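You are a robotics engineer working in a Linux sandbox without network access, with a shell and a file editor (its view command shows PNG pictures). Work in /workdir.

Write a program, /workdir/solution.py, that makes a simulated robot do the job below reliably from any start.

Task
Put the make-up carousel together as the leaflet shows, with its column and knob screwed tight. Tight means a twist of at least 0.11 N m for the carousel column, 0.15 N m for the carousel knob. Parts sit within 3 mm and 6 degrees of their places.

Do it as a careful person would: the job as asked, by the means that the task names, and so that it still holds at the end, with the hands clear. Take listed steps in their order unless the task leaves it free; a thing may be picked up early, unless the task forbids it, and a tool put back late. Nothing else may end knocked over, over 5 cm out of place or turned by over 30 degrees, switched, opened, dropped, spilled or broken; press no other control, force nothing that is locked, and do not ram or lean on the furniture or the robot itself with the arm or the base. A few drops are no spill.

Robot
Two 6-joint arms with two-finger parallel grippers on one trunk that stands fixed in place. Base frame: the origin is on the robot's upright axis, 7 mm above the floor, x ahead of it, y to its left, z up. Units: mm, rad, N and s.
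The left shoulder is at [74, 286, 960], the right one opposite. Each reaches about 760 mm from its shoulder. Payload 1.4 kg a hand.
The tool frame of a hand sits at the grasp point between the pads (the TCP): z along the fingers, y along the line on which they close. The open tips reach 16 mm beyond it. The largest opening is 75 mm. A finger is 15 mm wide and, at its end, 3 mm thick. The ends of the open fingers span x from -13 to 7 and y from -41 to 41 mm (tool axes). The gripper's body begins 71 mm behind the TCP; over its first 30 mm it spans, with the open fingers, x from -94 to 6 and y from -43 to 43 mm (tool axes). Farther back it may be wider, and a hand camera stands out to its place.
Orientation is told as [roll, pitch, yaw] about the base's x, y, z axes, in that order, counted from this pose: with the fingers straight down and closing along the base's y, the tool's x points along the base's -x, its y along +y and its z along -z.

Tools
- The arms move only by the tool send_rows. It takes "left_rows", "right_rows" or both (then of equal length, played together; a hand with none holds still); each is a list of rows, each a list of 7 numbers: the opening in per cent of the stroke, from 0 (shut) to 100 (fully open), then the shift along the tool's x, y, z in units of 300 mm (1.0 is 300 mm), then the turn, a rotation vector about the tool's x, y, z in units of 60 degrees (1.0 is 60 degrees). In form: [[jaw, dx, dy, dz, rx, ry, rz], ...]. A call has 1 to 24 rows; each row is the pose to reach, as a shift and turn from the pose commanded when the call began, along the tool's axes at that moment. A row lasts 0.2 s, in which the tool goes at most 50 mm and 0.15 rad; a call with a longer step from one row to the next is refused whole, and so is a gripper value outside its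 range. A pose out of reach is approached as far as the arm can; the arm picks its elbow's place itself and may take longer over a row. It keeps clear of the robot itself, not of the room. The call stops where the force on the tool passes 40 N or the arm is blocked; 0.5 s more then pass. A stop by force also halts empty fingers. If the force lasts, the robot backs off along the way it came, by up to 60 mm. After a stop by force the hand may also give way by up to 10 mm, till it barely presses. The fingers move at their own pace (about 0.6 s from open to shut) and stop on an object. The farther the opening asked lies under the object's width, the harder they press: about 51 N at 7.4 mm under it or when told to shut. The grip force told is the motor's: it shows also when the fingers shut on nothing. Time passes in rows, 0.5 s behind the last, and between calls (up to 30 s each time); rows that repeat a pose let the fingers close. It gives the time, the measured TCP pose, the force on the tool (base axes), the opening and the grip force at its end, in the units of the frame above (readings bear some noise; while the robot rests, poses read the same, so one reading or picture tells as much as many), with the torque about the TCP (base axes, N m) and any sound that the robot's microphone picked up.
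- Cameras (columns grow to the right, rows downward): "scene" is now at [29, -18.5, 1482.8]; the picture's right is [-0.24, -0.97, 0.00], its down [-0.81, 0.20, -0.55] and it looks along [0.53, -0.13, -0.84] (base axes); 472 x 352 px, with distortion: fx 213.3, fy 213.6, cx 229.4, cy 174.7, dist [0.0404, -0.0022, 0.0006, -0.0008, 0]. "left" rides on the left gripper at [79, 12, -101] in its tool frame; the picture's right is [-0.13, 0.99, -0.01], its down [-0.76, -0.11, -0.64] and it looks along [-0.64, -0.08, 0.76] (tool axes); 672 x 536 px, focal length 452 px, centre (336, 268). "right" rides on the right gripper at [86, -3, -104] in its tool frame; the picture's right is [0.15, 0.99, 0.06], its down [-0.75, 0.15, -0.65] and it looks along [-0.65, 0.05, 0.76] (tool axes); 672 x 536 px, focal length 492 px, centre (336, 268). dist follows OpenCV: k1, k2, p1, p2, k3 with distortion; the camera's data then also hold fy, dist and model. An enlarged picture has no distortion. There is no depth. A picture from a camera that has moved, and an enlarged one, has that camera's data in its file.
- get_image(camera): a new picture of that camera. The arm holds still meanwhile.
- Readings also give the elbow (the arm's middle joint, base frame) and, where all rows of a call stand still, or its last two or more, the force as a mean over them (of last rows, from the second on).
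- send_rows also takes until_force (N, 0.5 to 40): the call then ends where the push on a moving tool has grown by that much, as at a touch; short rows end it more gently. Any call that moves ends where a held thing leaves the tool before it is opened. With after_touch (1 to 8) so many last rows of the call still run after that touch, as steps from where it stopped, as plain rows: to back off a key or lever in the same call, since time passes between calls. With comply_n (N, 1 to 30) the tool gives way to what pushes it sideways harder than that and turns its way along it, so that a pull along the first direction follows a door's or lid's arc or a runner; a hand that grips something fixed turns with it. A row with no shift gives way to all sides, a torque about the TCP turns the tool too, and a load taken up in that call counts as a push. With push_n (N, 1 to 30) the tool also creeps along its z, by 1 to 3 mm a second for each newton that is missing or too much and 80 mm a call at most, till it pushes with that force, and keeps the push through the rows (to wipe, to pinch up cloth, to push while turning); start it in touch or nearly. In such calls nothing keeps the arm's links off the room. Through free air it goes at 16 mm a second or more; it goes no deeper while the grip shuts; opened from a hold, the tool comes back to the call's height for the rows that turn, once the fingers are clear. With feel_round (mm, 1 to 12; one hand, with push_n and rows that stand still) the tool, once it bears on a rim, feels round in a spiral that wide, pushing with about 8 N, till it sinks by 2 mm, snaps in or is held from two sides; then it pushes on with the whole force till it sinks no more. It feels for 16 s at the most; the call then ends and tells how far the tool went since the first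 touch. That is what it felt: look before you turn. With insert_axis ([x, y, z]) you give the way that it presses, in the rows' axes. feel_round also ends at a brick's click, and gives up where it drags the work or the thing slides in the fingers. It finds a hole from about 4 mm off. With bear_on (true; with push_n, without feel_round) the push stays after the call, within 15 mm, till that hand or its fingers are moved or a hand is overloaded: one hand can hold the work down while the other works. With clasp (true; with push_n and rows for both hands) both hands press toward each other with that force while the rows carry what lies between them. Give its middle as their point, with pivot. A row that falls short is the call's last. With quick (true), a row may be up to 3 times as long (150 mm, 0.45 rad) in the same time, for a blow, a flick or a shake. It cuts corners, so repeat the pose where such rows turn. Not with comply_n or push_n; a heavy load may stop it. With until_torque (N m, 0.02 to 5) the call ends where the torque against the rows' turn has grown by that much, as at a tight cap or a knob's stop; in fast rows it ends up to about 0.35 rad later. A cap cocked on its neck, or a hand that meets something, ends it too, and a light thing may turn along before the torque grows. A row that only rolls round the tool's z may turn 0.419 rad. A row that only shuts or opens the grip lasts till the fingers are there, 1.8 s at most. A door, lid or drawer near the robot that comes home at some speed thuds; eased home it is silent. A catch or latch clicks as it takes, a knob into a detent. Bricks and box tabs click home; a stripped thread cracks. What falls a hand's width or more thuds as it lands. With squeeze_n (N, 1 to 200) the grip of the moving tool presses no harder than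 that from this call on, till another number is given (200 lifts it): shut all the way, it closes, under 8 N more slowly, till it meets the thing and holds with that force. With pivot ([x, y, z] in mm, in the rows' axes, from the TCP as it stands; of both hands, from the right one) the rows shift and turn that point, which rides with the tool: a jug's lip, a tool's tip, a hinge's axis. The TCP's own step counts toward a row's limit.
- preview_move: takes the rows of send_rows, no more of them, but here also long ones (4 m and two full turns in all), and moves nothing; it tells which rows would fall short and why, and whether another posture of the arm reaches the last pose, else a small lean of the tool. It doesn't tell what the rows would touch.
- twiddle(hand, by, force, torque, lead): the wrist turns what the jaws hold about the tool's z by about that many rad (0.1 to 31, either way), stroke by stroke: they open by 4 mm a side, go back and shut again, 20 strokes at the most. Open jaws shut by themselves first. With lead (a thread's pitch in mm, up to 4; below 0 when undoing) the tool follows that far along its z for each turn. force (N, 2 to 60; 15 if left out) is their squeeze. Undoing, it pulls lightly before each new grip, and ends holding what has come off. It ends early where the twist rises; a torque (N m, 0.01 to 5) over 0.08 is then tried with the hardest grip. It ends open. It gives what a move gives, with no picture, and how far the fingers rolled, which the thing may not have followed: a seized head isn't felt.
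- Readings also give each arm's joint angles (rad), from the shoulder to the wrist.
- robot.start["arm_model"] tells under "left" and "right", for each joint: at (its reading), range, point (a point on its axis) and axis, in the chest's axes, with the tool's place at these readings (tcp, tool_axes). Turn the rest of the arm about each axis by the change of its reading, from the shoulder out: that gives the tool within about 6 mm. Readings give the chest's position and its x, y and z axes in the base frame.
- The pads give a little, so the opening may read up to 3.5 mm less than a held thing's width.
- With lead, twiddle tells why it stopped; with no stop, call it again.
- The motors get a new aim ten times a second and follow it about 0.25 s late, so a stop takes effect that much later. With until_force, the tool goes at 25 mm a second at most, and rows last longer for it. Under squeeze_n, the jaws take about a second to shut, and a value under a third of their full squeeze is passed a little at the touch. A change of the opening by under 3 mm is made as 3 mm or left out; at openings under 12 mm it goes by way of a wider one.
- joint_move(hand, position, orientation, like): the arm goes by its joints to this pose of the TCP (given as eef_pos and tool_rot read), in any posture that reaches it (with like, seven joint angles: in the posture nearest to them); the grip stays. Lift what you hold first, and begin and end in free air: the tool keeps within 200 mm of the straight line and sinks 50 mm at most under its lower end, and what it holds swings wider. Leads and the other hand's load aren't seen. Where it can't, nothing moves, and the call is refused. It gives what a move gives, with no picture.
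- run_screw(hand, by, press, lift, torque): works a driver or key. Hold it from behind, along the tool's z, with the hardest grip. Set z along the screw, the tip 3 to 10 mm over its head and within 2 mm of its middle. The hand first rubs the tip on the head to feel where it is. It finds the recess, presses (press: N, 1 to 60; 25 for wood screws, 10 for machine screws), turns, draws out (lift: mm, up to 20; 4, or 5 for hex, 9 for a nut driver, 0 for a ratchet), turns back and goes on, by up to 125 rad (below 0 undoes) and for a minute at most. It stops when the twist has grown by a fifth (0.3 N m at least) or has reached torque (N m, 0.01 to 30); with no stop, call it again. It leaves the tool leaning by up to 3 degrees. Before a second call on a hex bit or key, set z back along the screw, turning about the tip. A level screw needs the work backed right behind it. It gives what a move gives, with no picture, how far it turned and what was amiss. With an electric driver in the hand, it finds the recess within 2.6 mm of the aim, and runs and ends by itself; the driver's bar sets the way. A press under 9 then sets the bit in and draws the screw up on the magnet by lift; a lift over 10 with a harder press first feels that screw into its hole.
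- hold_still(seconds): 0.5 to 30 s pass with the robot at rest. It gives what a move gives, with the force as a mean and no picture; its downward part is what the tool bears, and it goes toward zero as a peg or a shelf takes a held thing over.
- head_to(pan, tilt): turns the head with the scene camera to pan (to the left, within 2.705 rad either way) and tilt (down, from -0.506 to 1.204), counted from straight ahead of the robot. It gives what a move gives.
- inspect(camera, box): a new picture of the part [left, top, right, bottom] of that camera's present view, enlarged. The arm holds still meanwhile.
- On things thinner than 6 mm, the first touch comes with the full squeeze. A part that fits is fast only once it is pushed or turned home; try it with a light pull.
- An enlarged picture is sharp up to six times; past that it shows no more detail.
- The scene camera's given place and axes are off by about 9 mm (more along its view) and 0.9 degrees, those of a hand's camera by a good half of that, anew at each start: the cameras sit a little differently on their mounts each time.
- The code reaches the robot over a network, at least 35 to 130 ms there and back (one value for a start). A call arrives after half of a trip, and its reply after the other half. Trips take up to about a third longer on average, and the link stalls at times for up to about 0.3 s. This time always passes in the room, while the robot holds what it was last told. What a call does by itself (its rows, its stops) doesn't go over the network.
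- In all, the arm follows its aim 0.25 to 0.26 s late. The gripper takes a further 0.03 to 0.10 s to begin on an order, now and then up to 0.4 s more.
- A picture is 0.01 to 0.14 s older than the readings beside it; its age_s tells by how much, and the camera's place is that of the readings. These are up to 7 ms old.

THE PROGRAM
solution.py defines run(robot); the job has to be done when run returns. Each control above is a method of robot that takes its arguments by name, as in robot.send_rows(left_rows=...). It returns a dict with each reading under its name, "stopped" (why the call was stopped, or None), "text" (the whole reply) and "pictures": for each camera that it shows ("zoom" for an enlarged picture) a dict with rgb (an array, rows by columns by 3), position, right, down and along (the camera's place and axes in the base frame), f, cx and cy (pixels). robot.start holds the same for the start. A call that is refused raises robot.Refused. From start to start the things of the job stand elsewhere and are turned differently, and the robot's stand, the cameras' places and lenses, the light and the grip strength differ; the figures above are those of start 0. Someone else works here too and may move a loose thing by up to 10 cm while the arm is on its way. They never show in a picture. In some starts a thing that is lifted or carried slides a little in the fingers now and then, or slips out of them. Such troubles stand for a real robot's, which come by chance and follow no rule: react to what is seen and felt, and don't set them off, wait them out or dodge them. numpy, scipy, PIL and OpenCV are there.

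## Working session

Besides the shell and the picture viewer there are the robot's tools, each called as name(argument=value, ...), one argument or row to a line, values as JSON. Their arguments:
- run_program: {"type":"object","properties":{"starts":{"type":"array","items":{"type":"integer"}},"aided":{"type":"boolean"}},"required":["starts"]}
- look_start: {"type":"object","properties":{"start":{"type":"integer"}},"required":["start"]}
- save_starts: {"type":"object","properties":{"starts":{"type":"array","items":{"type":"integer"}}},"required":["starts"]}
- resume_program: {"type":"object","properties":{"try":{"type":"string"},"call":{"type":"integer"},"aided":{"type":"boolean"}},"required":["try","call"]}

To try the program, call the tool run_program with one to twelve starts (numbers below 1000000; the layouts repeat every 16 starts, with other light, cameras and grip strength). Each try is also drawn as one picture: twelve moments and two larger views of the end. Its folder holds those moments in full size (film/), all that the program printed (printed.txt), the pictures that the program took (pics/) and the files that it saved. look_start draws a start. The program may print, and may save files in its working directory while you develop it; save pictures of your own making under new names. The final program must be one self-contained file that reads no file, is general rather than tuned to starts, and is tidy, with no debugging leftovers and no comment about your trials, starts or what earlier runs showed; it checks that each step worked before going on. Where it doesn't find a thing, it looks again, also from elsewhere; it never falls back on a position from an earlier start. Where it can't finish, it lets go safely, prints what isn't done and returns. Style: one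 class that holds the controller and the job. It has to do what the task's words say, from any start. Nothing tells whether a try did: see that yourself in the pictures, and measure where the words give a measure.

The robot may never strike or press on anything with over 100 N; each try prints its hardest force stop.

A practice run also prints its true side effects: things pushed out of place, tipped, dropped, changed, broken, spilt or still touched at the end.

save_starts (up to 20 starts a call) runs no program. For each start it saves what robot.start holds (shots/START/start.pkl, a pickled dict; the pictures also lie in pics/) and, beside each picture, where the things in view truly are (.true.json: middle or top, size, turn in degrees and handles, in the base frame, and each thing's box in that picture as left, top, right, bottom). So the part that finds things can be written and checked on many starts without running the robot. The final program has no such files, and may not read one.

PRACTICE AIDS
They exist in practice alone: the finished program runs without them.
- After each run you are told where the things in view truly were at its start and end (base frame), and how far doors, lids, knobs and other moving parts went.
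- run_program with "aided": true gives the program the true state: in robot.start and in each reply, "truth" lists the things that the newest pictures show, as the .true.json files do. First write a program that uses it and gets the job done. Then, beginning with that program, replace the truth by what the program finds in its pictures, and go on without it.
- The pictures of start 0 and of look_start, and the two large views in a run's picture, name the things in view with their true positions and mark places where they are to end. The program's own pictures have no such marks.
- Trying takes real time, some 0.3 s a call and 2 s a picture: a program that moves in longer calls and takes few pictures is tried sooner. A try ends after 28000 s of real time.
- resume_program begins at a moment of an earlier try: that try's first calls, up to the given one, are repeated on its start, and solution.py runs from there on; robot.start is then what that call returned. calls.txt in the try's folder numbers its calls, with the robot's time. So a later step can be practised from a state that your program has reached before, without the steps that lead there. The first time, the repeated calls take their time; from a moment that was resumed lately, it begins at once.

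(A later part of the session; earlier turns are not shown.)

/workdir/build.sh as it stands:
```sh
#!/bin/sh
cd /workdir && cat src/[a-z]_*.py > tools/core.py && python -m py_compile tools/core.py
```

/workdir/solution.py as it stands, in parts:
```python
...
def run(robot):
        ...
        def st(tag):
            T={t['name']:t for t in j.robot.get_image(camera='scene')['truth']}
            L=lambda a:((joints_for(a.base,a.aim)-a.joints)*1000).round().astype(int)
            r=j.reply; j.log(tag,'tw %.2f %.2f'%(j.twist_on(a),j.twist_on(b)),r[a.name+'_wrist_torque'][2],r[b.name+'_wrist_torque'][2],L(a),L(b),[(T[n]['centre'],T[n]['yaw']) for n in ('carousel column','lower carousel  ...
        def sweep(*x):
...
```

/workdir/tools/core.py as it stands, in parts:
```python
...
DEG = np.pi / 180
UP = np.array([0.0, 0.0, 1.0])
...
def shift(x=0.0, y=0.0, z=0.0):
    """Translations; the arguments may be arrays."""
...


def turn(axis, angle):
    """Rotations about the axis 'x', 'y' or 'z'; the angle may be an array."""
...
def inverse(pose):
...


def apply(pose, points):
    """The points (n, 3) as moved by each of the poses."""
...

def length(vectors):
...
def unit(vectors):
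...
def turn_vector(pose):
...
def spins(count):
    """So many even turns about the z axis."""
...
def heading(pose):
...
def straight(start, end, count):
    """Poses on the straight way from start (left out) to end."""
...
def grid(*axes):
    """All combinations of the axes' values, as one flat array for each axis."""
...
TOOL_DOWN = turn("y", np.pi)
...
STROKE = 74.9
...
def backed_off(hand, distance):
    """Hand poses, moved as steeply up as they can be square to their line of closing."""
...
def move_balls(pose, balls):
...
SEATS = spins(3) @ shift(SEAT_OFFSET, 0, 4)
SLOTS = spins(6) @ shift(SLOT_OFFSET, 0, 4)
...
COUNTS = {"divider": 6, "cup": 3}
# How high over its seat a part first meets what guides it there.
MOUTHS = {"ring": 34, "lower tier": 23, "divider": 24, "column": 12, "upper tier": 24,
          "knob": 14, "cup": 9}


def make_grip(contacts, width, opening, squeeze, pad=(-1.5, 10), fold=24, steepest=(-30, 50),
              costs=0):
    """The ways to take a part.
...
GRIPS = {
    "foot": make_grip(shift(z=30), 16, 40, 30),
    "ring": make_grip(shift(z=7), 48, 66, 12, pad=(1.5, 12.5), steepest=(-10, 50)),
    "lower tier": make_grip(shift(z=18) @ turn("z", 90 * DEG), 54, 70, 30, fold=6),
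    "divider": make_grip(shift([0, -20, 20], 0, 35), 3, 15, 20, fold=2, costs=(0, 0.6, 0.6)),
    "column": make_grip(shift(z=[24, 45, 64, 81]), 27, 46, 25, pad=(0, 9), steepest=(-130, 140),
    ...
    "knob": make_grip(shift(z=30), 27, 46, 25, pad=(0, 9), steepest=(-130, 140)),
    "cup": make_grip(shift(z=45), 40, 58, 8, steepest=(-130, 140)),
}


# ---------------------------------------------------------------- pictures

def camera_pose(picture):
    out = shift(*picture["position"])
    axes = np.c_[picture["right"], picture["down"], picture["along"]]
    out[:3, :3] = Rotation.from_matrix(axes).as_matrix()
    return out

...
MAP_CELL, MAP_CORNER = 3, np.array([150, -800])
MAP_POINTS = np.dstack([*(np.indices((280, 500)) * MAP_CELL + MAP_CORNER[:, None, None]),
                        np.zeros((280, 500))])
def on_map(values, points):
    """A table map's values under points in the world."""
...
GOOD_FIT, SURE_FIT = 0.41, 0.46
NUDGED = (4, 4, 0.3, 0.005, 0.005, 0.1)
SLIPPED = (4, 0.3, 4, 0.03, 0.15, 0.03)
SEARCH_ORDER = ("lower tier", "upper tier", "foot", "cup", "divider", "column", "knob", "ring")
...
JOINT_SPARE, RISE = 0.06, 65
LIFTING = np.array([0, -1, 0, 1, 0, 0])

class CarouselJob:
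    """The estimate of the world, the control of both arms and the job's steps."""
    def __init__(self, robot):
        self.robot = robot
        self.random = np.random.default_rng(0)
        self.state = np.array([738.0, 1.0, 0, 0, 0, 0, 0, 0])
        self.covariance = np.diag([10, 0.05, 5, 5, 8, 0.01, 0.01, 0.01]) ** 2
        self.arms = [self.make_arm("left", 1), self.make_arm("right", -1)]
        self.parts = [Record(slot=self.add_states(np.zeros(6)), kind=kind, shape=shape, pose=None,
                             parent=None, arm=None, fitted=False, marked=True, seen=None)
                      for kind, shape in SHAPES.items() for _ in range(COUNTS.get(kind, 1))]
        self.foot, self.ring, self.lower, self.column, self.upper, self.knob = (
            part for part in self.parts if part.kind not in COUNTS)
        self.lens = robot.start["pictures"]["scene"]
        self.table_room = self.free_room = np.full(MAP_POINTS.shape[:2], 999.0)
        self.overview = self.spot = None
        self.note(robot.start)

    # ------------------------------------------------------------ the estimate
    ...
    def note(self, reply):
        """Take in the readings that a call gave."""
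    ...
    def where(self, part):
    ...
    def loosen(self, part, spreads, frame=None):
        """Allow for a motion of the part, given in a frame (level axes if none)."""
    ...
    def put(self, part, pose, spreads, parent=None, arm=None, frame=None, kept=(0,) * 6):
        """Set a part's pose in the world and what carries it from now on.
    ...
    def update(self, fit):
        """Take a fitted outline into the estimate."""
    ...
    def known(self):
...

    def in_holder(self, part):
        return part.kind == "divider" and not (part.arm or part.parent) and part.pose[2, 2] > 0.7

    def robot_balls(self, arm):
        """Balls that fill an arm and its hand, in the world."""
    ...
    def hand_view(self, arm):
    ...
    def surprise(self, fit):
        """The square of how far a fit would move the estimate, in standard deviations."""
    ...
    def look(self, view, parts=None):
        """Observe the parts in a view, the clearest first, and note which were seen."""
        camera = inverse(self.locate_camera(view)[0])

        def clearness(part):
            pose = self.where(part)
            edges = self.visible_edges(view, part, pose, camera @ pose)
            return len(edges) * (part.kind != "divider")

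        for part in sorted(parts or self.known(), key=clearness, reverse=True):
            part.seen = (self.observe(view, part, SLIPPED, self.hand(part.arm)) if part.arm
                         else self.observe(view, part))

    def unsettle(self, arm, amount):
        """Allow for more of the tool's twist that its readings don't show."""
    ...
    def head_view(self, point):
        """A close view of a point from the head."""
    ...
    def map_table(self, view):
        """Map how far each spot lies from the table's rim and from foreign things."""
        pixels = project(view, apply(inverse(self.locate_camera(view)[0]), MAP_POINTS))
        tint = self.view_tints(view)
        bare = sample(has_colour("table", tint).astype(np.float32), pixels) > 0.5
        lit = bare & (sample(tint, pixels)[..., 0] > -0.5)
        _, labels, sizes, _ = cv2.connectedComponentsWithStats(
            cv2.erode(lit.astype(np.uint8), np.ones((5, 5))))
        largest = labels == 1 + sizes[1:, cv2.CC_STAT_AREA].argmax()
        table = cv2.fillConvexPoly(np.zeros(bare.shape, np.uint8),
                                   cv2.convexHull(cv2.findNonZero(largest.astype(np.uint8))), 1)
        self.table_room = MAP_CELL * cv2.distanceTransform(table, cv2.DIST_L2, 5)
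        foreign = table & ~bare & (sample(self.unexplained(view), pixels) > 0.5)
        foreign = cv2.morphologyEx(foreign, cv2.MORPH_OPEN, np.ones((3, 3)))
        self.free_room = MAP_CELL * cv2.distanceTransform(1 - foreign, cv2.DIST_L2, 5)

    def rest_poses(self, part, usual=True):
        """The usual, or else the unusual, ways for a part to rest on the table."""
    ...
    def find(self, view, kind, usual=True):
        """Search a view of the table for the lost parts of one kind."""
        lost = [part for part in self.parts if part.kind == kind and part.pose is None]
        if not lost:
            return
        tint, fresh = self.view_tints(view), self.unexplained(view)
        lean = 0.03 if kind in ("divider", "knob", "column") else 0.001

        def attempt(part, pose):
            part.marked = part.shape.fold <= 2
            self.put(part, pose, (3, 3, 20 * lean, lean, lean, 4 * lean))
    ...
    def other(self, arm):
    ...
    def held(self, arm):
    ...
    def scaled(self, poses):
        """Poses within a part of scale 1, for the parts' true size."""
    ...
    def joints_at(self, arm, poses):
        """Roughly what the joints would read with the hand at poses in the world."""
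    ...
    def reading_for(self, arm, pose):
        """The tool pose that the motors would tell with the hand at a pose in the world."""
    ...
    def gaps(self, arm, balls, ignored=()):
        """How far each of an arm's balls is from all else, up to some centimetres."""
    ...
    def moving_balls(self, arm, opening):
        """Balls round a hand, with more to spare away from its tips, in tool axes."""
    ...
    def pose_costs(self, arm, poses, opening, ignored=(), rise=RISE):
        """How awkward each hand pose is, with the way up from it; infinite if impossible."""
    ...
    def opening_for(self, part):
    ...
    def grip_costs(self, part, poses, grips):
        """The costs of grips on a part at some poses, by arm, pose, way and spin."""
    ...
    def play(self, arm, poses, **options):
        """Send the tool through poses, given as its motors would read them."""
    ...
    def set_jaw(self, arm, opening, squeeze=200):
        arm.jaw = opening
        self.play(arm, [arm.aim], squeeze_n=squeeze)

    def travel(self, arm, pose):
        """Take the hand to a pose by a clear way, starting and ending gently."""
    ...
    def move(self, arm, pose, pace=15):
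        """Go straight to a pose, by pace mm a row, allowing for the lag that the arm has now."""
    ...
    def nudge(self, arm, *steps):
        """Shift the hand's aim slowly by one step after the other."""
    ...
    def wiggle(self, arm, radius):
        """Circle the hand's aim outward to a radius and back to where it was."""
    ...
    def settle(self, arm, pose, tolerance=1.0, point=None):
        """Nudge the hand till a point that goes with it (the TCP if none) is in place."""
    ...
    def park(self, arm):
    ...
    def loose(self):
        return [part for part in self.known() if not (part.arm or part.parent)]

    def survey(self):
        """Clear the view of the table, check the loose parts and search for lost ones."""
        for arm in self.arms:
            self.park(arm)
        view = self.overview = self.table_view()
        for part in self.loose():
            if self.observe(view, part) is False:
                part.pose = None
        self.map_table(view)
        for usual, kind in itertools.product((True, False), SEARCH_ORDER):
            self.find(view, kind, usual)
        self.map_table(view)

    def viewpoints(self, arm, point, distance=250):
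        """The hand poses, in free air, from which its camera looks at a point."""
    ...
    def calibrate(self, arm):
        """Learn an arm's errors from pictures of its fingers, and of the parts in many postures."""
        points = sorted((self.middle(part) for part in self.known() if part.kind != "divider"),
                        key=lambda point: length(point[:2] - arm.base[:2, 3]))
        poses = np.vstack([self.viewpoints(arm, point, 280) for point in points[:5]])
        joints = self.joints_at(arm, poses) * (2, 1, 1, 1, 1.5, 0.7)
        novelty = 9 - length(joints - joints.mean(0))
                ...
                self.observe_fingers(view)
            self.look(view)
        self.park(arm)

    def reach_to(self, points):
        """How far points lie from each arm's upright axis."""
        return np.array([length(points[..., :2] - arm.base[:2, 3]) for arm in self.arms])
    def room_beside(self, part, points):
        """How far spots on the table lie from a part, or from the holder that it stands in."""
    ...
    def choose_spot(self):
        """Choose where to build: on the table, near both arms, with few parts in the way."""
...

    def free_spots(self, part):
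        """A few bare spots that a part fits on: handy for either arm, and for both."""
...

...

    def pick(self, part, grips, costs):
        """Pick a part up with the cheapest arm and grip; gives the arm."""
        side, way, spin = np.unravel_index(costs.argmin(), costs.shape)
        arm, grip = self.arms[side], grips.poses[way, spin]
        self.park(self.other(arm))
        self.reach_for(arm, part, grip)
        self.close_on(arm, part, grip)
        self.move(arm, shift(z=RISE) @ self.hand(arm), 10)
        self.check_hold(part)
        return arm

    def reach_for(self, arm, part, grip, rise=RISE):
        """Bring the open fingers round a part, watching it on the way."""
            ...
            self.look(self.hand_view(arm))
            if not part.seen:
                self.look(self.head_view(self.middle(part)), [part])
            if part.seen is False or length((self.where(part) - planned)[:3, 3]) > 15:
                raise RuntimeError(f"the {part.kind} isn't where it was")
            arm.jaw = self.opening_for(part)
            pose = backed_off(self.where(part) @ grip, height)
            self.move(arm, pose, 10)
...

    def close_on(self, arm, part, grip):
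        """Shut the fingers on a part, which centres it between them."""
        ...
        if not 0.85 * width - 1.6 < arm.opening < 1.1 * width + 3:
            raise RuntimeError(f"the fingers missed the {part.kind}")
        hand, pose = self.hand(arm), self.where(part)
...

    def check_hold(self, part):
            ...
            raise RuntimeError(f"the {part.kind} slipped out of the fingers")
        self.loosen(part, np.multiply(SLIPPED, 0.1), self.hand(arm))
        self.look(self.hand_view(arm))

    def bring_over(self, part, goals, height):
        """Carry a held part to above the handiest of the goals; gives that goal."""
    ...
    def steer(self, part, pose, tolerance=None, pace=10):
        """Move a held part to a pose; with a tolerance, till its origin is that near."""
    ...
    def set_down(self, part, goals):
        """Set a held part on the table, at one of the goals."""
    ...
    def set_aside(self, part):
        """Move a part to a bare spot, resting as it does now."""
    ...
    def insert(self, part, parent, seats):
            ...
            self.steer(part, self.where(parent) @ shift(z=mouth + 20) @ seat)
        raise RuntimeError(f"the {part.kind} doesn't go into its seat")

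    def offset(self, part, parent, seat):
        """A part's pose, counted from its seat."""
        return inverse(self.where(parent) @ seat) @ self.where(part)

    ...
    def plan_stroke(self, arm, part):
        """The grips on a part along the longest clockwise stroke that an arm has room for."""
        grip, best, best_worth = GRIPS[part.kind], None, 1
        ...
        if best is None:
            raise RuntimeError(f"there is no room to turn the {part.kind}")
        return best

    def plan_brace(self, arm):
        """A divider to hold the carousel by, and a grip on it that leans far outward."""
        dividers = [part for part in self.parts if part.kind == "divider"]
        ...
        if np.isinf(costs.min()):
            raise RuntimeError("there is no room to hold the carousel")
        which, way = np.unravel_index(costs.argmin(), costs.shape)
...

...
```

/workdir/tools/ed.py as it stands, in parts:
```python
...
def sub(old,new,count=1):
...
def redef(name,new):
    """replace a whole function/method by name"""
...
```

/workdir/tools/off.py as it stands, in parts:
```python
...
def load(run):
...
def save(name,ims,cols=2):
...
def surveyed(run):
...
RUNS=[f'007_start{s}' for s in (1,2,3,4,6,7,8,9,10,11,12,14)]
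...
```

View /workdir/tmp/a.png

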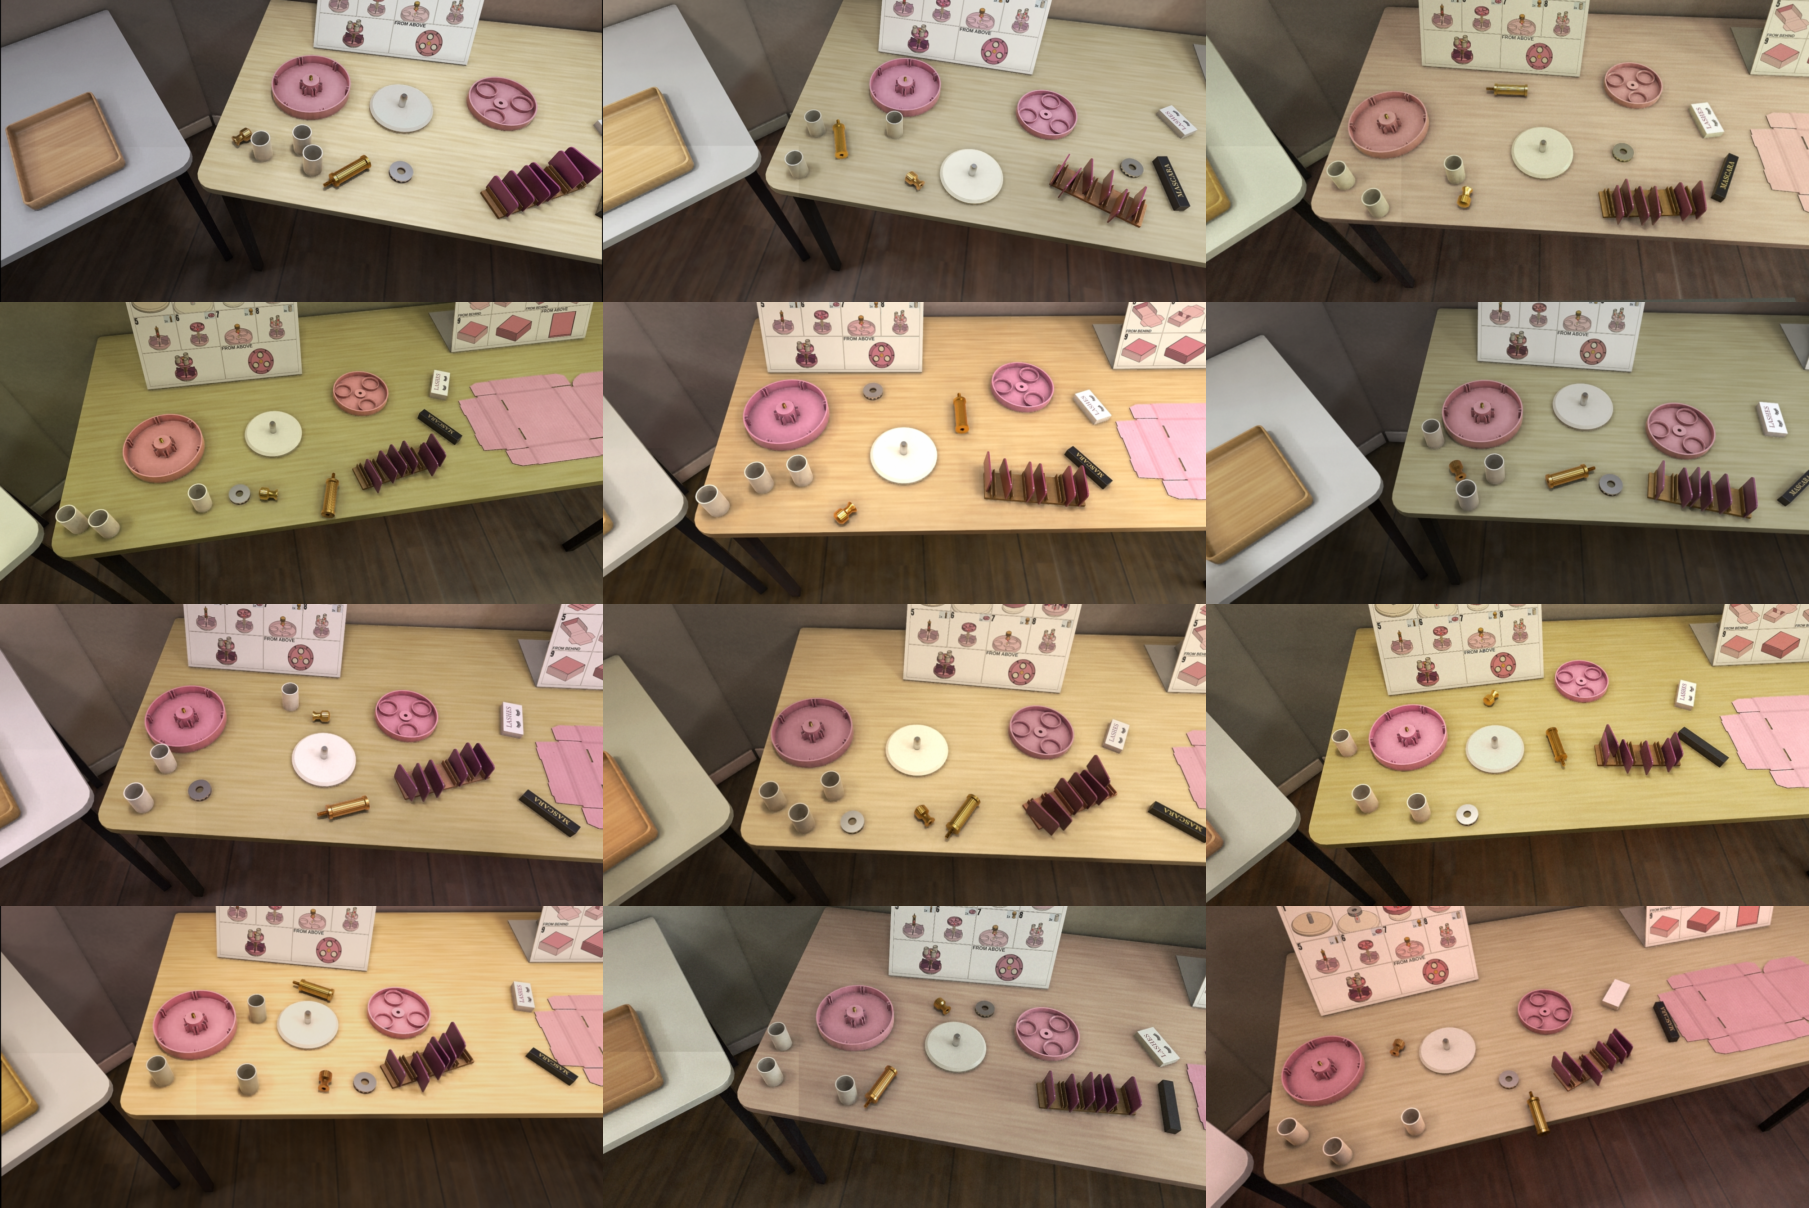

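```bash
cd /workdir && cat > tmp/e.py <<'E'
import sys; sys.path.insert(0,'tools')
from ed import *
sub('''# How high over its seat a part first meets what guides it there.
MOUTHS = {"ring": 34, "lower tier": 23, "divider": 24, "column": 12, "upper tier": 24,
          "knob": 14, "cup": 9}
''','''# The parts that go on the foot, in the leaflet's order: what carries them, their seats on
# it, how high over its seat a part meets what guides it, and how far it is screwed down.
PLACES = {
    "ring": Record(on="foot", seats=shift(z=[14]), mouth=34, thread=0),
    "lower tier": Record(on="foot", seats=shift(z=24.5) @ spins(24)[:4], mouth=23, thread=0),
    "divider": Record(on="lower tier", seats=SLOTS, mouth=24, thread=0),
    "column": Record(on="lower tier", seats=shift(z=[36]), mouth=12, thread=5),
    "upper tier": Record(on="lower tier", seats=shift(z=120) @ spins(12)[[1, 3]], mouth=24, thread=0),
    "knob": Record(on="lower tier", seats=shift(z=[130]), mouth=14, thread=5),
    "cup": Record(on="upper tier", seats=SEATS, mouth=9, thread=0),
}
''')
sub('''    "cup": make_grip(shift(z=45), 40, 58, 8, steepest=(-130, 140)),
}
''','''    "cup": make_grip(shift(z=45), 40, 58, 8, steepest=(-130, 140)),
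}
# Where the fingertips can drag a part along its x axis, and how far they open to get there.
TOWS = {
    "ring": [(-3, 0, 10, 0)],
    "lower tier": [(60, 0, 14, 0)],
    "upper tier": [(x, y, 12, 0) for x in (36, 48) for y in (-16, 0, 16)],
    "column": [(0, 0, 12, 62), (0, 0, 74, 62), (0, 0, 98, 18)],
    "knob": [(0, 0, 23, 62)],
}
''')
sub('parent=None, arm=None, fitted=False, marked=True, seen=None)','parent=None, arm=None, seat=None, fitted=False, marked=True, seen=None)')
sub('''        self.overview = self.spot = None
''','''        self.overview = self.spot = None
        self.holder = np.zeros(MAP_POINTS.shape[:2], bool)
''')
sub('''    def in_holder(self, part):''','''    def of_kind(self, kind):
        return [part for part in self.parts if part.kind == kind]

    def lose(self, part):
        part.pose = part.parent = part.arm = None

    def in_holder(self, part):''')
sub('''        lost = [part for part in self.parts if part.kind == kind and part.pose is None]''','''        lost = [part for part in self.of_kind(kind) if part.pose is None]''')
redef('observe','''
    def freedom(self, part):
        """What moves if a part does so unnoticed: the body, its spreads and their frame."""
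        if part.arm:
            return part, SLIPPED, self.hand(part.arm)
        if not part.fitted:
            return part, NUDGED, None
        widest = self.lower if self.lower.fitted else self.foot
        return self.foot, NUDGED * (part is widest), None

    def observe(self, view, part):
        """Look for a part where it is expected, then as far off as it may have moved.

        True if it is there, False if it isn't, None if the view can't tell.
        """
        fit = self.fit(view, part)
        if not fit or len(fit.edges) < np.clip(len(part.shape.edges) / 5, 35, 90):
            return None
        body, spreads, frame = self.freedom(part)
        if fit.score < SURE_FIT + 0.05 and spreads.any():
            before = self.covariance.copy()
            self.loosen(body, spreads, frame)
            second = self.fit(view, part)
            self.covariance = before
            if second and second.score > fit.score + 0.05 and len(second.edges) >= 35:
                fit = second
        if fit.score < GOOD_FIT or (self.surprise(fit) > 25 and not spreads.any()):
            return False
        for share in (0.1, 0.3, 1, 3):
            if self.surprise(fit) > 16:
                self.loosen(body, spreads * share, frame)
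                if view.arm:
                    self.unsettle(view.arm, 1)
        self.update(fit)
        return True
''')
sub('''            part.seen = (self.observe(view, part, SLIPPED, self.hand(part.arm)) if part.arm
                         else self.observe(view, part))''','''            part.seen = self.observe(view, part)''')
sub('NUDGED = (4, 4, 0.3, 0.005, 0.005, 0.1)\nSLIPPED = (4, 0.3, 4, 0.03, 0.15, 0.03)','NUDGED = np.array([4, 4, 0.3, 0.005, 0.005, 0.1])\nSLIPPED = np.array([4, 0.3, 4, 0.03, 0.15, 0.03])')
sub('np.multiply(SLIPPED, 0.1)','0.1 * SLIPPED')
sub('''        foreign = cv2.morphologyEx(foreign, cv2.MORPH_OPEN, np.ones((3, 3)))
        self.free_room = MAP_CELL * cv2.distanceTransform(1 - foreign, cv2.DIST_L2, 5)''','''        _, labels, sizes, _ = cv2.connectedComponentsWithStats(
            cv2.morphologyEx(foreign, cv2.MORPH_OPEN, np.ones((3, 3))))
        # The dividers' holder has the table's colour, so it is mapped by what stands in it.
        for part in filter(self.in_holder, self.known()):
            self.holder |= length((MAP_POINTS - self.middle(part))[..., :2]) < 36
        foreign = self.holder | (labels > 0) & (sizes[labels, cv2.CC_STAT_AREA] > 50)
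        self.free_room = MAP_CELL * cv2.distanceTransform(np.uint8(~foreign), cv2.DIST_L2, 5)''')
sub("if not (part.arm or part.parent)]\n\n    def survey","if not (part.arm or part.fitted)]\n\n    def survey")
sub('''        for part in self.loose():
            if self.observe(view, part) is False:
                part.pose = None
''','''        self.look(view)
        for part in self.loose():
            if part.seen is False:
                self.lose(part)
''')
redef('free_spots','''
    def room_for(self, part, spots):
        """How much bare table would be left round a part at each of the spots."""
        room = np.min([on_map(self.table_room, spots), on_map(self.free_room, spots),
                       length((spots - self.spot)[:, :2]) - self.lower.shape.radius * self.scale - 10]
                      + [self.room_beside(other, spots) for other in self.known()
                         if other is not part], 0)
        return room - max(part.shape.radius, part.shape.height / 2) * self.scale

    def free_spots(self, part):
        """A few bare spots that a part fits on: handy for either arm, and for both."""
        x, y = grid(np.arange(320, 700, 10), np.arange(-500, 500, 10))
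        spots = np.c_[x, y, 0 * x]
        room = self.room_for(part, spots)
        cost = 2 * np.maximum(50 - room, 0) + 100 * np.maximum(12 - room, 0)
        reach = abs(self.reach_to(spots) - 400)
        return spots[[(cost + way).argmin() for way in (*reach, reach.max(0))]]
''')
redef('take','''
    def resting_places(self, part):
        """Poses in which a part can be left on the table for a while."""
        rests = np.eye(4)[None]
        if part.shape.colour == "gold":
            rests = np.r_[self.rest_poses(part)[::4], rests]
        return (shift(*self.free_spots(part).T)[:, None] @ rests).reshape(-1, 4, 4)

    def take(self, part, goals):
        """Pick a part up so that it can be set at one of the goals.

        A part out of reach is dragged nearer. Where no grip serves both ends, the
        part is first set down on the table in a handier way.
        """
        grips = self.grips(part)
        for _ in range(5):
            here = self.grip_costs(part, self.where(part)[None], grips)[:, 0]
            if np.isinf(here.min()):
                self.tow(part)
                continue
            there = self.grip_costs(part, goals, grips).min((1, 3))
            if (here.min(2) + there).min() < 6:
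                return self.pick(part, grips, here + there[..., None])
            rests = self.resting_places(part)
            between = self.grip_costs(part, rests, grips).min(3)
            costs = sum((between + end[:, None]).min((0, 2)) for end in (here.min(2), there))
            if np.isinf(costs.min()):
                break
            best = costs.argmin()
            self.pick(part, grips, here + between[:, best, :, None])
            self.set_down(part, rests[[best]])
        raise RuntimeError(f"no grip brings the {part.kind} to its place")

    def plan_tow(self, part):
        """The arm, its pose and opening, and the step that drag a part nearer over bare table."""
        middle, pose = self.middle(part), self.where(part)
        steps = (spins(24)[:, None] @ shift([45, 70, 95]))[..., :3, 3].reshape(-1, 3)
        costs = self.reach_to(middle + steps).min(0) + sum(
            3 * np.maximum(10 - self.room_for(part, middle + share * steps), 0) for share in (0.5, 1))
        step = steps[costs.argmin()]
        frame = pose @ turn("z", np.arctan2(step[1], step[0]) - heading(pose))
        yaw, tilt, roll = np.multiply(grid(range(-40, 41, 10), range(30, 71, 2), range(-105, 106, 15)), DEG)
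        plans = []
        for arm, (*point, opening) in itertools.product(self.arms, TOWS.get(part.kind, ())):
            x, y = middle[:2] - arm.base[:2, 3]
            hands = (shift(*apply(frame, self.scale * np.array([point]))[0])
                     @ turn("z", np.arctan2(y, x) + yaw) @ TOOL_DOWN @ turn("y", -tilt)
                     @ turn("z", roll) @ shift(z=-11.5))
            askew = (hands[:, :3, 1] @ pose[:3, 2]) ** 2 + hands[:, 2, 1] ** 2
            costs = self.pose_costs(arm, hands, opening, (self.other(arm),)) + askew
            if np.isfinite(costs.min()):
                plans.append((costs.min(), arm, hands[costs.argmin()], opening, step))
        if not plans:
            raise RuntimeError(f"the {part.kind} is out of reach")
        return min(plans, key=lambda plan: plan[0])[1:]

    def tow(self, part):
        arm, hand, opening, step = self.plan_tow(part)
        self.park(self.other(arm))
        self.reach_for(arm, part, inverse(self.where(part)) @ hand, opening)
        self.nudge(arm, -5 * UP)
        self.set_jaw(arm, 0, 12)
        self.move(arm, shift(*step) @ self.hand(arm), 5)
        self.put(part, shift(*step) @ self.where(part), 2 * NUDGED)
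        self.back_off(arm, opening)
        self.survey()
        if part.pose is None:
            raise RuntimeError(f"the {part.kind} was lost from sight")
''')
redef('pick','''
    def pick(self, part, grips, costs):
        """Pick a part up with the cheapest arm and grip."""
        side, way, spin = np.unravel_index(costs.argmin(), costs.shape)
        arm, grip = self.arms[side], grips.poses[way, spin]
        self.park(self.other(arm))
        self.reach_for(arm, part, grip, self.opening_for(part))
        self.close_on(arm, part, grip)
        self.move(arm, shift(z=RISE) @ self.hand(arm), 10)
        self.check_hold(part)
''')
sub('def reach_for(self, arm, part, grip, rise=RISE):','def reach_for(self, arm, part, grip, opening, rise=RISE):')
sub('''            arm.jaw = self.opening_for(part)
''','''            arm.jaw = opening
''')
redef('check_hold','''
    def still_held(self, part):
        return part.arm.opening > 0.5 * GRIPS[part.kind].width - 0.6

    def check_hold(self, part):
        """See how a part sits in the fingers, and that it still does."""
        if not self.still_held(part):
            raise RuntimeError(f"the {part.kind} slipped out of the fingers")
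        self.loosen(part, 0.1 * SLIPPED, self.hand(part.arm))
        self.look(self.hand_view(part.arm))
''')
redef('let_go','''
    def back_off(self, arm, opening):
        """Stop pushing, open the fingers so far and draw them away."""
        self.play(arm, straight(arm.aim, arm.read, 2))
        self.set_jaw(arm, opening)
        self.move(arm, backed_off(self.hand(arm), RISE - 15), 10)

    def let_go(self, part, pose, spreads, parent=None):
        """Take the hand from a part that is to stay at about this pose, and look at it."""
        arm = part.arm
        self.put(part, pose, spreads, parent)
        self.back_off(arm, self.opening_for(part))
        self.set_jaw(arm, STROKE)
        self.look(self.hand_view(arm))
''')
E
python tmp/e.py; cat > src/f_job.py <<'E'

    # ------------------------------------------------------------ fitting

    def clear_spot(self):
        for part in self.loose():
            room = self.room_beside(part, self.spot[None])[0] - self.lower.shape.radius * self.scale
            if room < 10 and not (part is self.foot or self.in_holder(part)):
                self.set_aside(part)

    def place_foot(self):
        """Set the foot where both arms can work on it."""
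        self.next_part("foot")
        self.choose_spot()
        self.clear_spot()
        goals = shift(*self.spot)[None]
        self.take(self.foot, goals)
        self.set_down(self.foot, goals)
        self.confirm(self.foot)
        self.foot.fitted = True

    def next_part(self, kind):
        """A part of a kind that is still to be fitted; it is searched for if need be."""
        for search in (self.survey, self.search, None):
            parts = [part for part in self.known() if part.kind == kind and not part.fitted]
            if parts:
                return max(parts, key=lambda part: (bool(part.arm or part.parent), self.random.random()))
            if search:
                search()
        raise RuntimeError(f"a {kind} is nowhere to be seen")

    def free_seats(self, kind):
        seats = self.scaled(PLACES[kind].seats)
        for part in self.of_kind(kind):
            if part.fitted:
                seats = seats[length((seats - part.seat)[:, :3, 3]) > 10]
        return seats

    def carrier_for(self, part):
        return self.of_kind(PLACES[part.kind].on)[0]

    def seat_of(self, part):
        """Where a part is to sit, in the world."""
        return self.where(self.carrier_for(part)) @ part.seat

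    def offset(self, part):
        """A part's pose, counted from its seat."""
        return inverse(self.seat_of(part)) @ self.where(part)

    def insert(self, part):
        """Pick a part up and lead it into the mouth of a free seat."""
        carrier, seats = self.carrier_for(part), self.free_seats(part.kind)
        mouth = PLACES[part.kind].mouth * self.scale
        if not part.arm:
            self.take(part, self.where(carrier) @ seats)
        arm, frame = part.arm, self.where(carrier)
        part.seat = inverse(frame) @ self.bring_over(part, frame @ seats, mouth + 30)
        # A divider comes down clear of the hub, then finds its slot by leaning on it.
        outward = unit(frame[:3, :2] @ part.seat[:2, 3]) * (part.kind == "divider")
        for _ in range(4):
            for spare, tolerance in ((13, 1.5), (3.5, 0.7)):
                self.check_hold(part)
                self.look(self.head_view(self.middle(part)), [part, carrier])
                self.steer(part, shift(*2.5 * outward + (mouth + spare) * UP) @ self.seat_of(part),
                           tolerance)
            self.nudge(arm, -4.5 * outward, -13 * UP)
            self.loosen(self.foot, 0.3 * NUDGED)
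            for radius in (3, 6, None):
                if self.offset(part)[2, 3] < mouth - 5:
                    return
                if radius:
                    self.wiggle(arm, radius)
            self.steer(part, shift(z=mouth + 20) @ self.seat_of(part))
            self.loosen(part, 0.5 * SLIPPED, self.hand(arm))
        raise RuntimeError(f"the {part.kind} doesn't go into its seat")

    def lay_on(self, kind):
        """Bring the next part of a kind to its seat, or to the start of its thread."""
        part, thread = self.next_part(kind), PLACES[kind].thread
        self.insert(part)
        arm = part.arm
        self.nudge(arm, (thread - self.offset(part)[2, 3] - 5) * UP)
        if self.offset(part)[2, 3] > thread + 2:
            self.wiggle(arm, 4)
        self.let_go(part, shift(z=thread) @ self.seat_of(part), (2, 2, 3, 0.04, 0.04, 0.04),
                    self.carrier_for(part))
        self.check_seat(part, arm, thread)

    def confirm(self, part):
        """Make sure that a part was seen where it is thought to be."""
        if not part.seen:
            self.look(self.head_view(self.middle(part)), [part])
        if part.seen is False:
            raise RuntimeError(f"the {part.kind} isn't where it should be")

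    def views_of(self, part, arm):
        """Views of a part: from the head, then from a hand's camera on ever new sides."""
        yield self.head_view(self.middle(part))
        poses = self.viewpoints(arm, self.middle(part))
        eyes, novelty = (poses @ arm.mount)[:, :3, 3], np.inf
        for _ in range(min(3, len(poses))):
            novelty = np.minimum(novelty, length(eyes - (self.hand(arm) @ arm.mount)[:3, 3]))
            self.travel(arm, poses[novelty.argmax()])
            yield self.hand_view(arm)
        self.park(arm)
        yield self.head_view(self.middle(part))

    def sits(self, part, thread):
        """Whether a part is in its seat, or on the start of its thread above it."""
        offset = shift(z=-thread) @ self.offset(part)
        angles = turn_vector(offset @ turn("z", -heading(offset) * (part.shape.fold == 1)))
        return length(offset[:3, 3]) < 2.5 + thread / 3 and length(angles) < 5 * DEG

    def check_seat(self, part, arm, thread=0):
        """Look till a part is seen to sit right, and take it as fitted from then on."""
        views = self.views_of(part, arm)
        while not (part.seen and self.sits(part, thread)):
            view = next(views, None)
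            if view is None:
                raise RuntimeError(f"the {part.kind} doesn't sit right")
            self.loosen(part, (1, 1, 2, 0.03, 0.03, 0.03))
            self.look(view)
        spin = turn("z", heading(self.offset(part)) * (part.shape.fold > 2))
        self.put(part, shift(z=thread) @ self.seat_of(part) @ spin,
                 (0.3, 0.3, 0.4 + thread / 3, 0.005, 0.005, 0.01), part.parent,
                 kept=(0, 0, 0, 0, 0, part.shape.fold > 2))
        part.fitted = True

    # ------------------------------------------------------------ screwing

    def plan_stroke(self, arm, part):
        """The grips on a part along the longest clockwise stroke that an arm has room for."""
        grip, best, best_worth = GRIPS[part.kind], None, 4
        contact = self.scaled(grip.contacts[-1, 0])
        for hand in grip.hands[grip.hands[:, 2, 2] < -0.6]:
            grips = spins(48)[::-1] @ contact @ hand
            good = np.isfinite(self.pose_costs(arm, self.where(part) @ grips, self.opening_for(part),
                                               (part,), -8))
            for first in np.flatnonzero(good & ~np.roll(good, 1)):
                count = np.roll(good, -first).argmin()
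                if count * hand[2, 2] ** 2 > best_worth:
                    best, best_worth = np.roll(grips, -first, 0)[:count], count * hand[2, 2] ** 2
        if best is None:
            raise RuntimeError(f"there is no room to turn the {part.kind}")
        return best

    def plan_brace(self, arm):
        """A divider to hold the carousel by, and a grip on it that leans far outward."""
        dividers = self.of_kind("divider")
        spin, depth, tilt = grid((0, np.pi), (-20, -10, 10, 20), np.r_[-55:-30:5, 45:80:5] * DEG)
        grips = (self.scaled(shift(depth, 0, 38)) @ turn("z", spin) @ TOOL_DOWN @ turn("y", -tilt)
                 @ shift(1.5, 0, -10))
        poses = np.array([self.where(part) @ grips for part in dividers])
        balls = move_balls(inverse(self.where(self.lower)) @ poses, self.moving_balls(arm, 0))
        # The space above the carousel belongs to the hand that screws.
        intrusion = (np.minimum(160 - length(balls[..., :2]), balls[..., 2] - 100) + balls[..., 3])
        costs = (self.pose_costs(arm, poses, 20, (self.other(arm),), 40)
                 + 0.03 * intrusion.max(-1) + (tilt < 0))
        if np.isinf(costs.min()):
            raise RuntimeError("there is no room to hold the carousel")
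        which, way = np.unravel_index(costs.argmin(), costs.shape)
        return dividers[which], grips[way]

    def sweep(self, arm, poses, **options):
        """Take the hand through poses, pressing down a little and losing its sideways lag."""
        lag = (arm.aim - arm.read)[:3, 3]
        fades = np.linspace(1, 0, len(poses))
        try:
            self.play(arm, [shift(*lag[:2] * fade, -4) @ self.reading_for(arm, pose)
                            for pose, fade in zip(poses, fades)], **options)
        except RuntimeError:
            # Fingers that slide round a part are told as having lost it.
            if "held thing" not in self.reply["stopped"]:
                raise

    def run_down(self, arm, part):
        """Turn a part stroke by stroke; True once it withstands the twist.

        A stroke starts with a firm grip, which tightens a part that is down. It goes
        on with a light one, which slips where the part meets its seat.
        """
        grips = self.plan_stroke(arm, part)
        opening = self.opening_for(part)
        self.reach_for(arm, part, grips[0], opening, 40)
        for turns in np.arange(0, MOST_TURNS, (len(grips) - 1) / 48):
            height = max(PLACES[part.kind].thread - PITCH * turns, 0)
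            poses = shift(z=height - self.offset(part)[2, 3]) @ self.where(part) @ grips
            self.settle(arm, poses[0], 1.5)
            self.set_jaw(arm, 0, 36)
            if arm.opening < 0.7 * GRIPS[part.kind].width:
                raise RuntimeError(f"the fingers missed the {part.kind}")
            self.sweep(arm, poses[1:3])
            if self.reply[arm.name + "_wrist_torque"][2] > TIGHT:
                return True
            self.sweep(arm, poses[3:], squeeze_n=10)
            self.play(arm, [arm.read])
            self.set_jaw(arm, opening)
            reached = length(turn_vector(inverse(poses) @ self.hand(arm))).argmin()
            self.sweep(arm, poses[reached::-1])
        return False

    def screw(self, kind):
        """Screw a part tight, while the other hand keeps the carousel from turning along."""
        part = self.of_kind(kind)[0]
        arm = self.arms[self.reach_to(self.middle(part)).argmin()]
        helper = self.other(arm)
        self.park(arm)
        divider, grip = self.plan_brace(helper)
        self.reach_for(helper, divider, grip, 20, 40)
        self.set_jaw(helper, 0, 45)
        tight = self.run_down(arm, part)
        self.loosen(self.foot, 0.5 * NUDGED)
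        self.back_off(arm, self.opening_for(part))
        self.back_off(helper, 20, 35)
        self.park(helper)
        if not tight:
            raise RuntimeError(f"the {kind} doesn't get tight")
        part.fitted = False
        self.put(part, self.seat_of(part), (0.5, 0.5, 3, 0.02, 0.02, 0), part.parent)
        self.set_jaw(arm, STROKE)
        self.look(self.hand_view(arm))
        self.check_seat(part, arm)

    # ------------------------------------------------------------ the whole job

    def search(self):
        """Look over the table for lost parts with the hands' cameras."""
        for arm, x, y in itertools.product(self.arms, (420, 600), (90, 320)):
            poses = self.viewpoints(arm, np.array([x, y * arm.side, 0]), 380)
            if len(poses) and len(self.known()) < len(self.parts):
                self.park(self.other(arm))
                arm.jaw = STROKE
                self.travel(arm, poses[(poses @ arm.mount)[:, 2, 2].argmin()])
                view = self.hand_view(arm)
                self.look(view)
                for usual, kind in itertools.product((True, False), SEARCH_ORDER):
                    self.find(view, kind, usual)

    def prepare(self):
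        """Find the parts, and learn the errors of the arms and cameras on them."""
        self.note(self.robot.head_to(pan=0, tilt=0.97))
        self.survey()
        if len(self.known()) < 5:
            raise RuntimeError("the parts are not to be seen")
        for arm in self.arms:
            self.calibrate(arm)
        self.survey()

    def recover(self):
        """After a mishap: get the hands clear and see anew where everything is."""
        for arm in sorted(self.arms, key=lambda arm: -arm.read[2, 3]):
            part = self.held(arm)
            if part and not self.still_held(part):
                self.lose(part)
            if self.held(arm):
                self.move(arm, shift(z=40) @ self.hand(arm))
                if part.kind == "divider":
                    return
                self.set_down(part, self.resting_places(part))
            elif self.gaps(arm, self.robot_balls(arm)).min() < 20:
                self.back_off(arm, min(arm.opening + 14, STROKE), 35)
        self.survey()

    def persist(self, step, *arguments):
        """Carry a step out, starting over after mishaps; False if it doesn't succeed."""
        for attempt in range(ATTEMPTS):
            try:
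                if attempt:
                    self.recover()
                step(*arguments)
                return True
            except (RuntimeError, self.robot.Refused) as trouble:
                print(f"Trouble: {trouble}.")
        return False

    def run(self):
        steps = [("finding the parts", self.prepare), ("placing the foot", self.place_foot)]
        for kind, place in PLACES.items():
            steps += [(f"fitting the {kind}", self.lay_on, kind)] * COUNTS.get(kind, 1)
            if place.thread:
                steps.append((f"tightening the {kind}", self.screw, kind))
        while steps and self.persist(*steps[0][1:]):
            steps.pop(0)
        self.persist(self.survey)
        print("Not done: " + ", ".join(step[0] for step in steps) if steps else "The carousel is built.")


def run(robot):
    CarouselJob(robot).run()
E
cat > tmp/e.py <<'E'
import sys; sys.path.insert(0,'tools')
from ed import *
sub('def back_off(self, arm, opening):','def back_off(self, arm, opening, rise=RISE - 10):')
sub('backed_off(self.hand(arm), RISE - 15)','backed_off(self.hand(arm), rise)')
sub('LIFTING = np.array','PITCH, MOST_TURNS, TIGHT = 1.25, 12, 0.35\nATTEMPTS = 6\nLIFTING = np.array')
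sub('''            if not part.seen:
                self.look(self.head_view(self.middle(part)), [part])
            if part.seen is False or length((self.where(part) - planned)[:3, 3]) > 15:
                raise RuntimeError(f"the {part.kind} isn't where it was")''','''            self.confirm(part)
            if length((self.where(part) - planned)[:3, 3]) > 15:
                raise RuntimeError(f"the {part.kind} has moved")''')
E
python tmp/e.py; ./build.sh
cat > tmp/p4.py <<'E'
import sys; sys.path.insert(0,'tools')
from off import *
from multiprocessing import Pool
def f(run):
    D,j,v=surveyed(run); j.map_table(v); j.choose_spot(); out=f'{run[9:]} spot {j.spot[:2]} '
    j.foot.pose=shift(*j.spot)
    for p in j.known():
        if j.reach_to(j.middle(p)).min()<600: continue
        c=j.grip_costs(p,j.where(p)[None],j.grips(p)); out+=f' {p.kind[:3]} {j.reach_to(j.middle(p)).min():.0f} {c.min():.1f}'
        if np.isinf(c.min()) or j.reach_to(j.middle(p)).min()>680:
            try:
                a,h,o,s=j.plan_tow(p); out+=f' [TOW {a.name} {j.joints_at(a,h)} {o} {s[:2].round()} room {j.room_for(p,j.middle(p)+s*np.array([[0],[.5],[1]])).round()}]'
            except RuntimeError as e: out+=' [%s]'%e
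    img=np.dstack([(j.table_room>0)*90+(j.free_room==0)*160]*3).astype(np.uint8)
    for p in j.known():
        if p.kind!='divider': img[j.room_beside(p,MAP_POINTS.reshape(-1,3)).reshape(img.shape[:2])<0,0]=255
    j.overview.image=None; j.overview.fields={}; del j.enlarged; pickle.dump(j,open(f'tmp/job{run[9:]}.pkl','wb'))
    return out,img[::-1,::-1]
R=Pool(2).map(f,RUNS)
for r in R: print(r[0])
save('tmp/maps.png',[r[1] for r in R],3)
E
time python tmp/p4.py
```

```text
1 spot [474 -56]  low 729 inf [TOW left [-0.43  1.32  0.55  0.39 -0.27 -0.22] 0 [-47.  82.] room [46. 36. 15.]] upp 625 0.1
2 spot [450 -96]  low 730 inf [TOW right [0.41 1.3  0.61 0.37 0.13 0.11] 0 [-67. -67.] room [30. 10.  6.]]
3 spot [418 -64]  col 714 inf [TOW left [-0.29  1.39  0.5   0.38  0.53  1.2 ] 18 [-82.  47.] room [ 66. 110.  83.]] upp 669 0.4
4 spot [442  64]  upp 688 0.4 [TOW right [0.27 1.27 0.63 0.48 0.29 0.29] 0 [-92. -25.] room [84. 62. 14.]]
6 spot [426  -8]  rin 684 0.5 [the ring is out of reach] upp 661 0.2
7 spot [450 -96]  low 619 0.2
8 spot [410 -48]  kno 628 inf [TOW right [ 0.33  1.26  0.57  0.74 -0.49 -0.9 ] 62 [-82. -47.] room [52. 57. 21.]] cup 683 0.5 [the cup is out of reach]
9 spot [ 386 -112] 
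10 spot [442 -48]  upp 736 inf [TOW right [0.14 1.39 0.5  0.32 0.15 0.37] 0 [-92.  25.] room [34. 42. 17.]] kno 713 inf [the knob is out of reach]
11 spot [490 -32]  col 746 inf [the column is out of reach] upp 620 0.1 cup 637 0.3
12 spot [ 402 -120]  rin 619 0.3 low 604 0.2 kno 649 0.4
14 spot [418  72]  upp 648 0.4
real	0m22.053s
user	0m40.420s
sys	0m1.519s
```

View /workdir/tmp/maps.png

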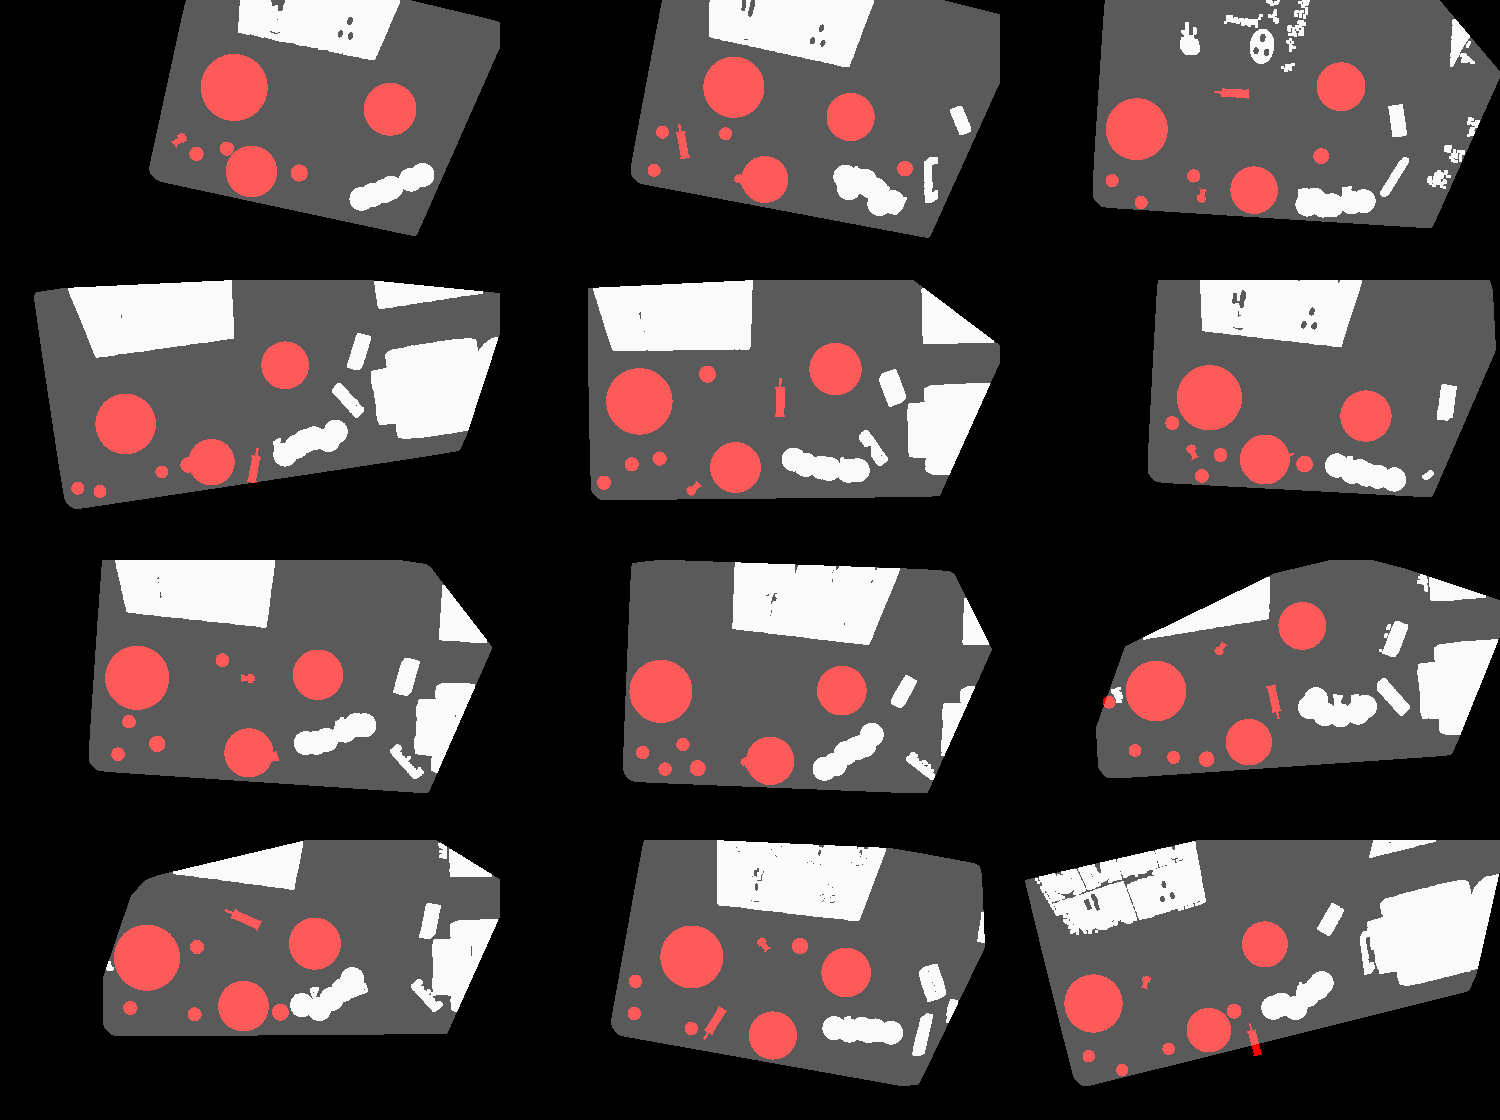

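```bash
cd /workdir && df -h . | tail -1; du -sh runs; cat > tmp/p5.py <<'E'
import sys; sys.path.insert(0,'tools')
from off import *
j=pickle.load(open('tmp/job9.pkl','rb')); j.free_room[:]=999; j.table_room[:]=999
for p in j.parts: p.pose=None
a=j.arms[1]
for p,yaws in ((j.ring,[0]),(j.lower,[0]),(j.upper,[0,60]),(j.knob,[0,45,90,135,180]),(j.column,[0,30,60,90,120,150,180]),(j.parts[-1],[0]),(j.foot,[0])):
    out=[]
    for yaw in yaws:
        r=[]
        for f in (lambda: np.isfinite(j.grip_costs(p,p.pose[None],j.grips(p)).min()), lambda: j.plan_tow(p)):
            lo,hi=560,880
            for _ in range(6):
                m=(lo+hi)/2; p.pose=shift(60+m,-300)@turn('z',yaw*DEG)@j.rest_poses(p)[0]
                try: ok=f()
                except RuntimeError: ok=False
                lo,hi=(m,hi) if ok else (lo,m)
            r.append(int(lo))
        out.append((yaw,*r))
    p.pose=None; print(p.kind,out)
E
time python tmp/p5.py; python -c "
import pickle;s=pickle.load(open('shots/0/start.pkl','rb'));print([j['range'] for j in s['arm_model']['left']['joints']])"
```

```text
/dev/vda        252G  3.5G   78G   5% /
1.8G	runs
ring [(0, 690, 560)]
lower tier [(0, 665, 755)]
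upper tier [(0, 710, 770), (60, 710, 770)]
knob [(0, 680, 695), (45, 635, 695), (90, 590, 700), (135, 645, 700), (180, 700, 700)]
column [(0, 720, 755), (30, 720, 750), (60, 665, 735), (90, 595, 755), (120, 660, 775), (150, 720, 790), (180, 715, 800)]
cup [(0, 720, 560)]
foot [(0, 690, 560)]
real	0m5.154s
user	0m4.924s
sys	0m0.220s
Traceback (most recent call last):
  File "<string>", line 2, in <module>
    import pickle;s=pickle.load(open('shots/0/start.pkl','rb'));print([j['range'] for j in s['arm_model']['left']['joints']])
                                                                                           ~~~~~~~~~~~~~~~~~~~~~~^^^^^^^^^^
KeyError: 'joints'
```

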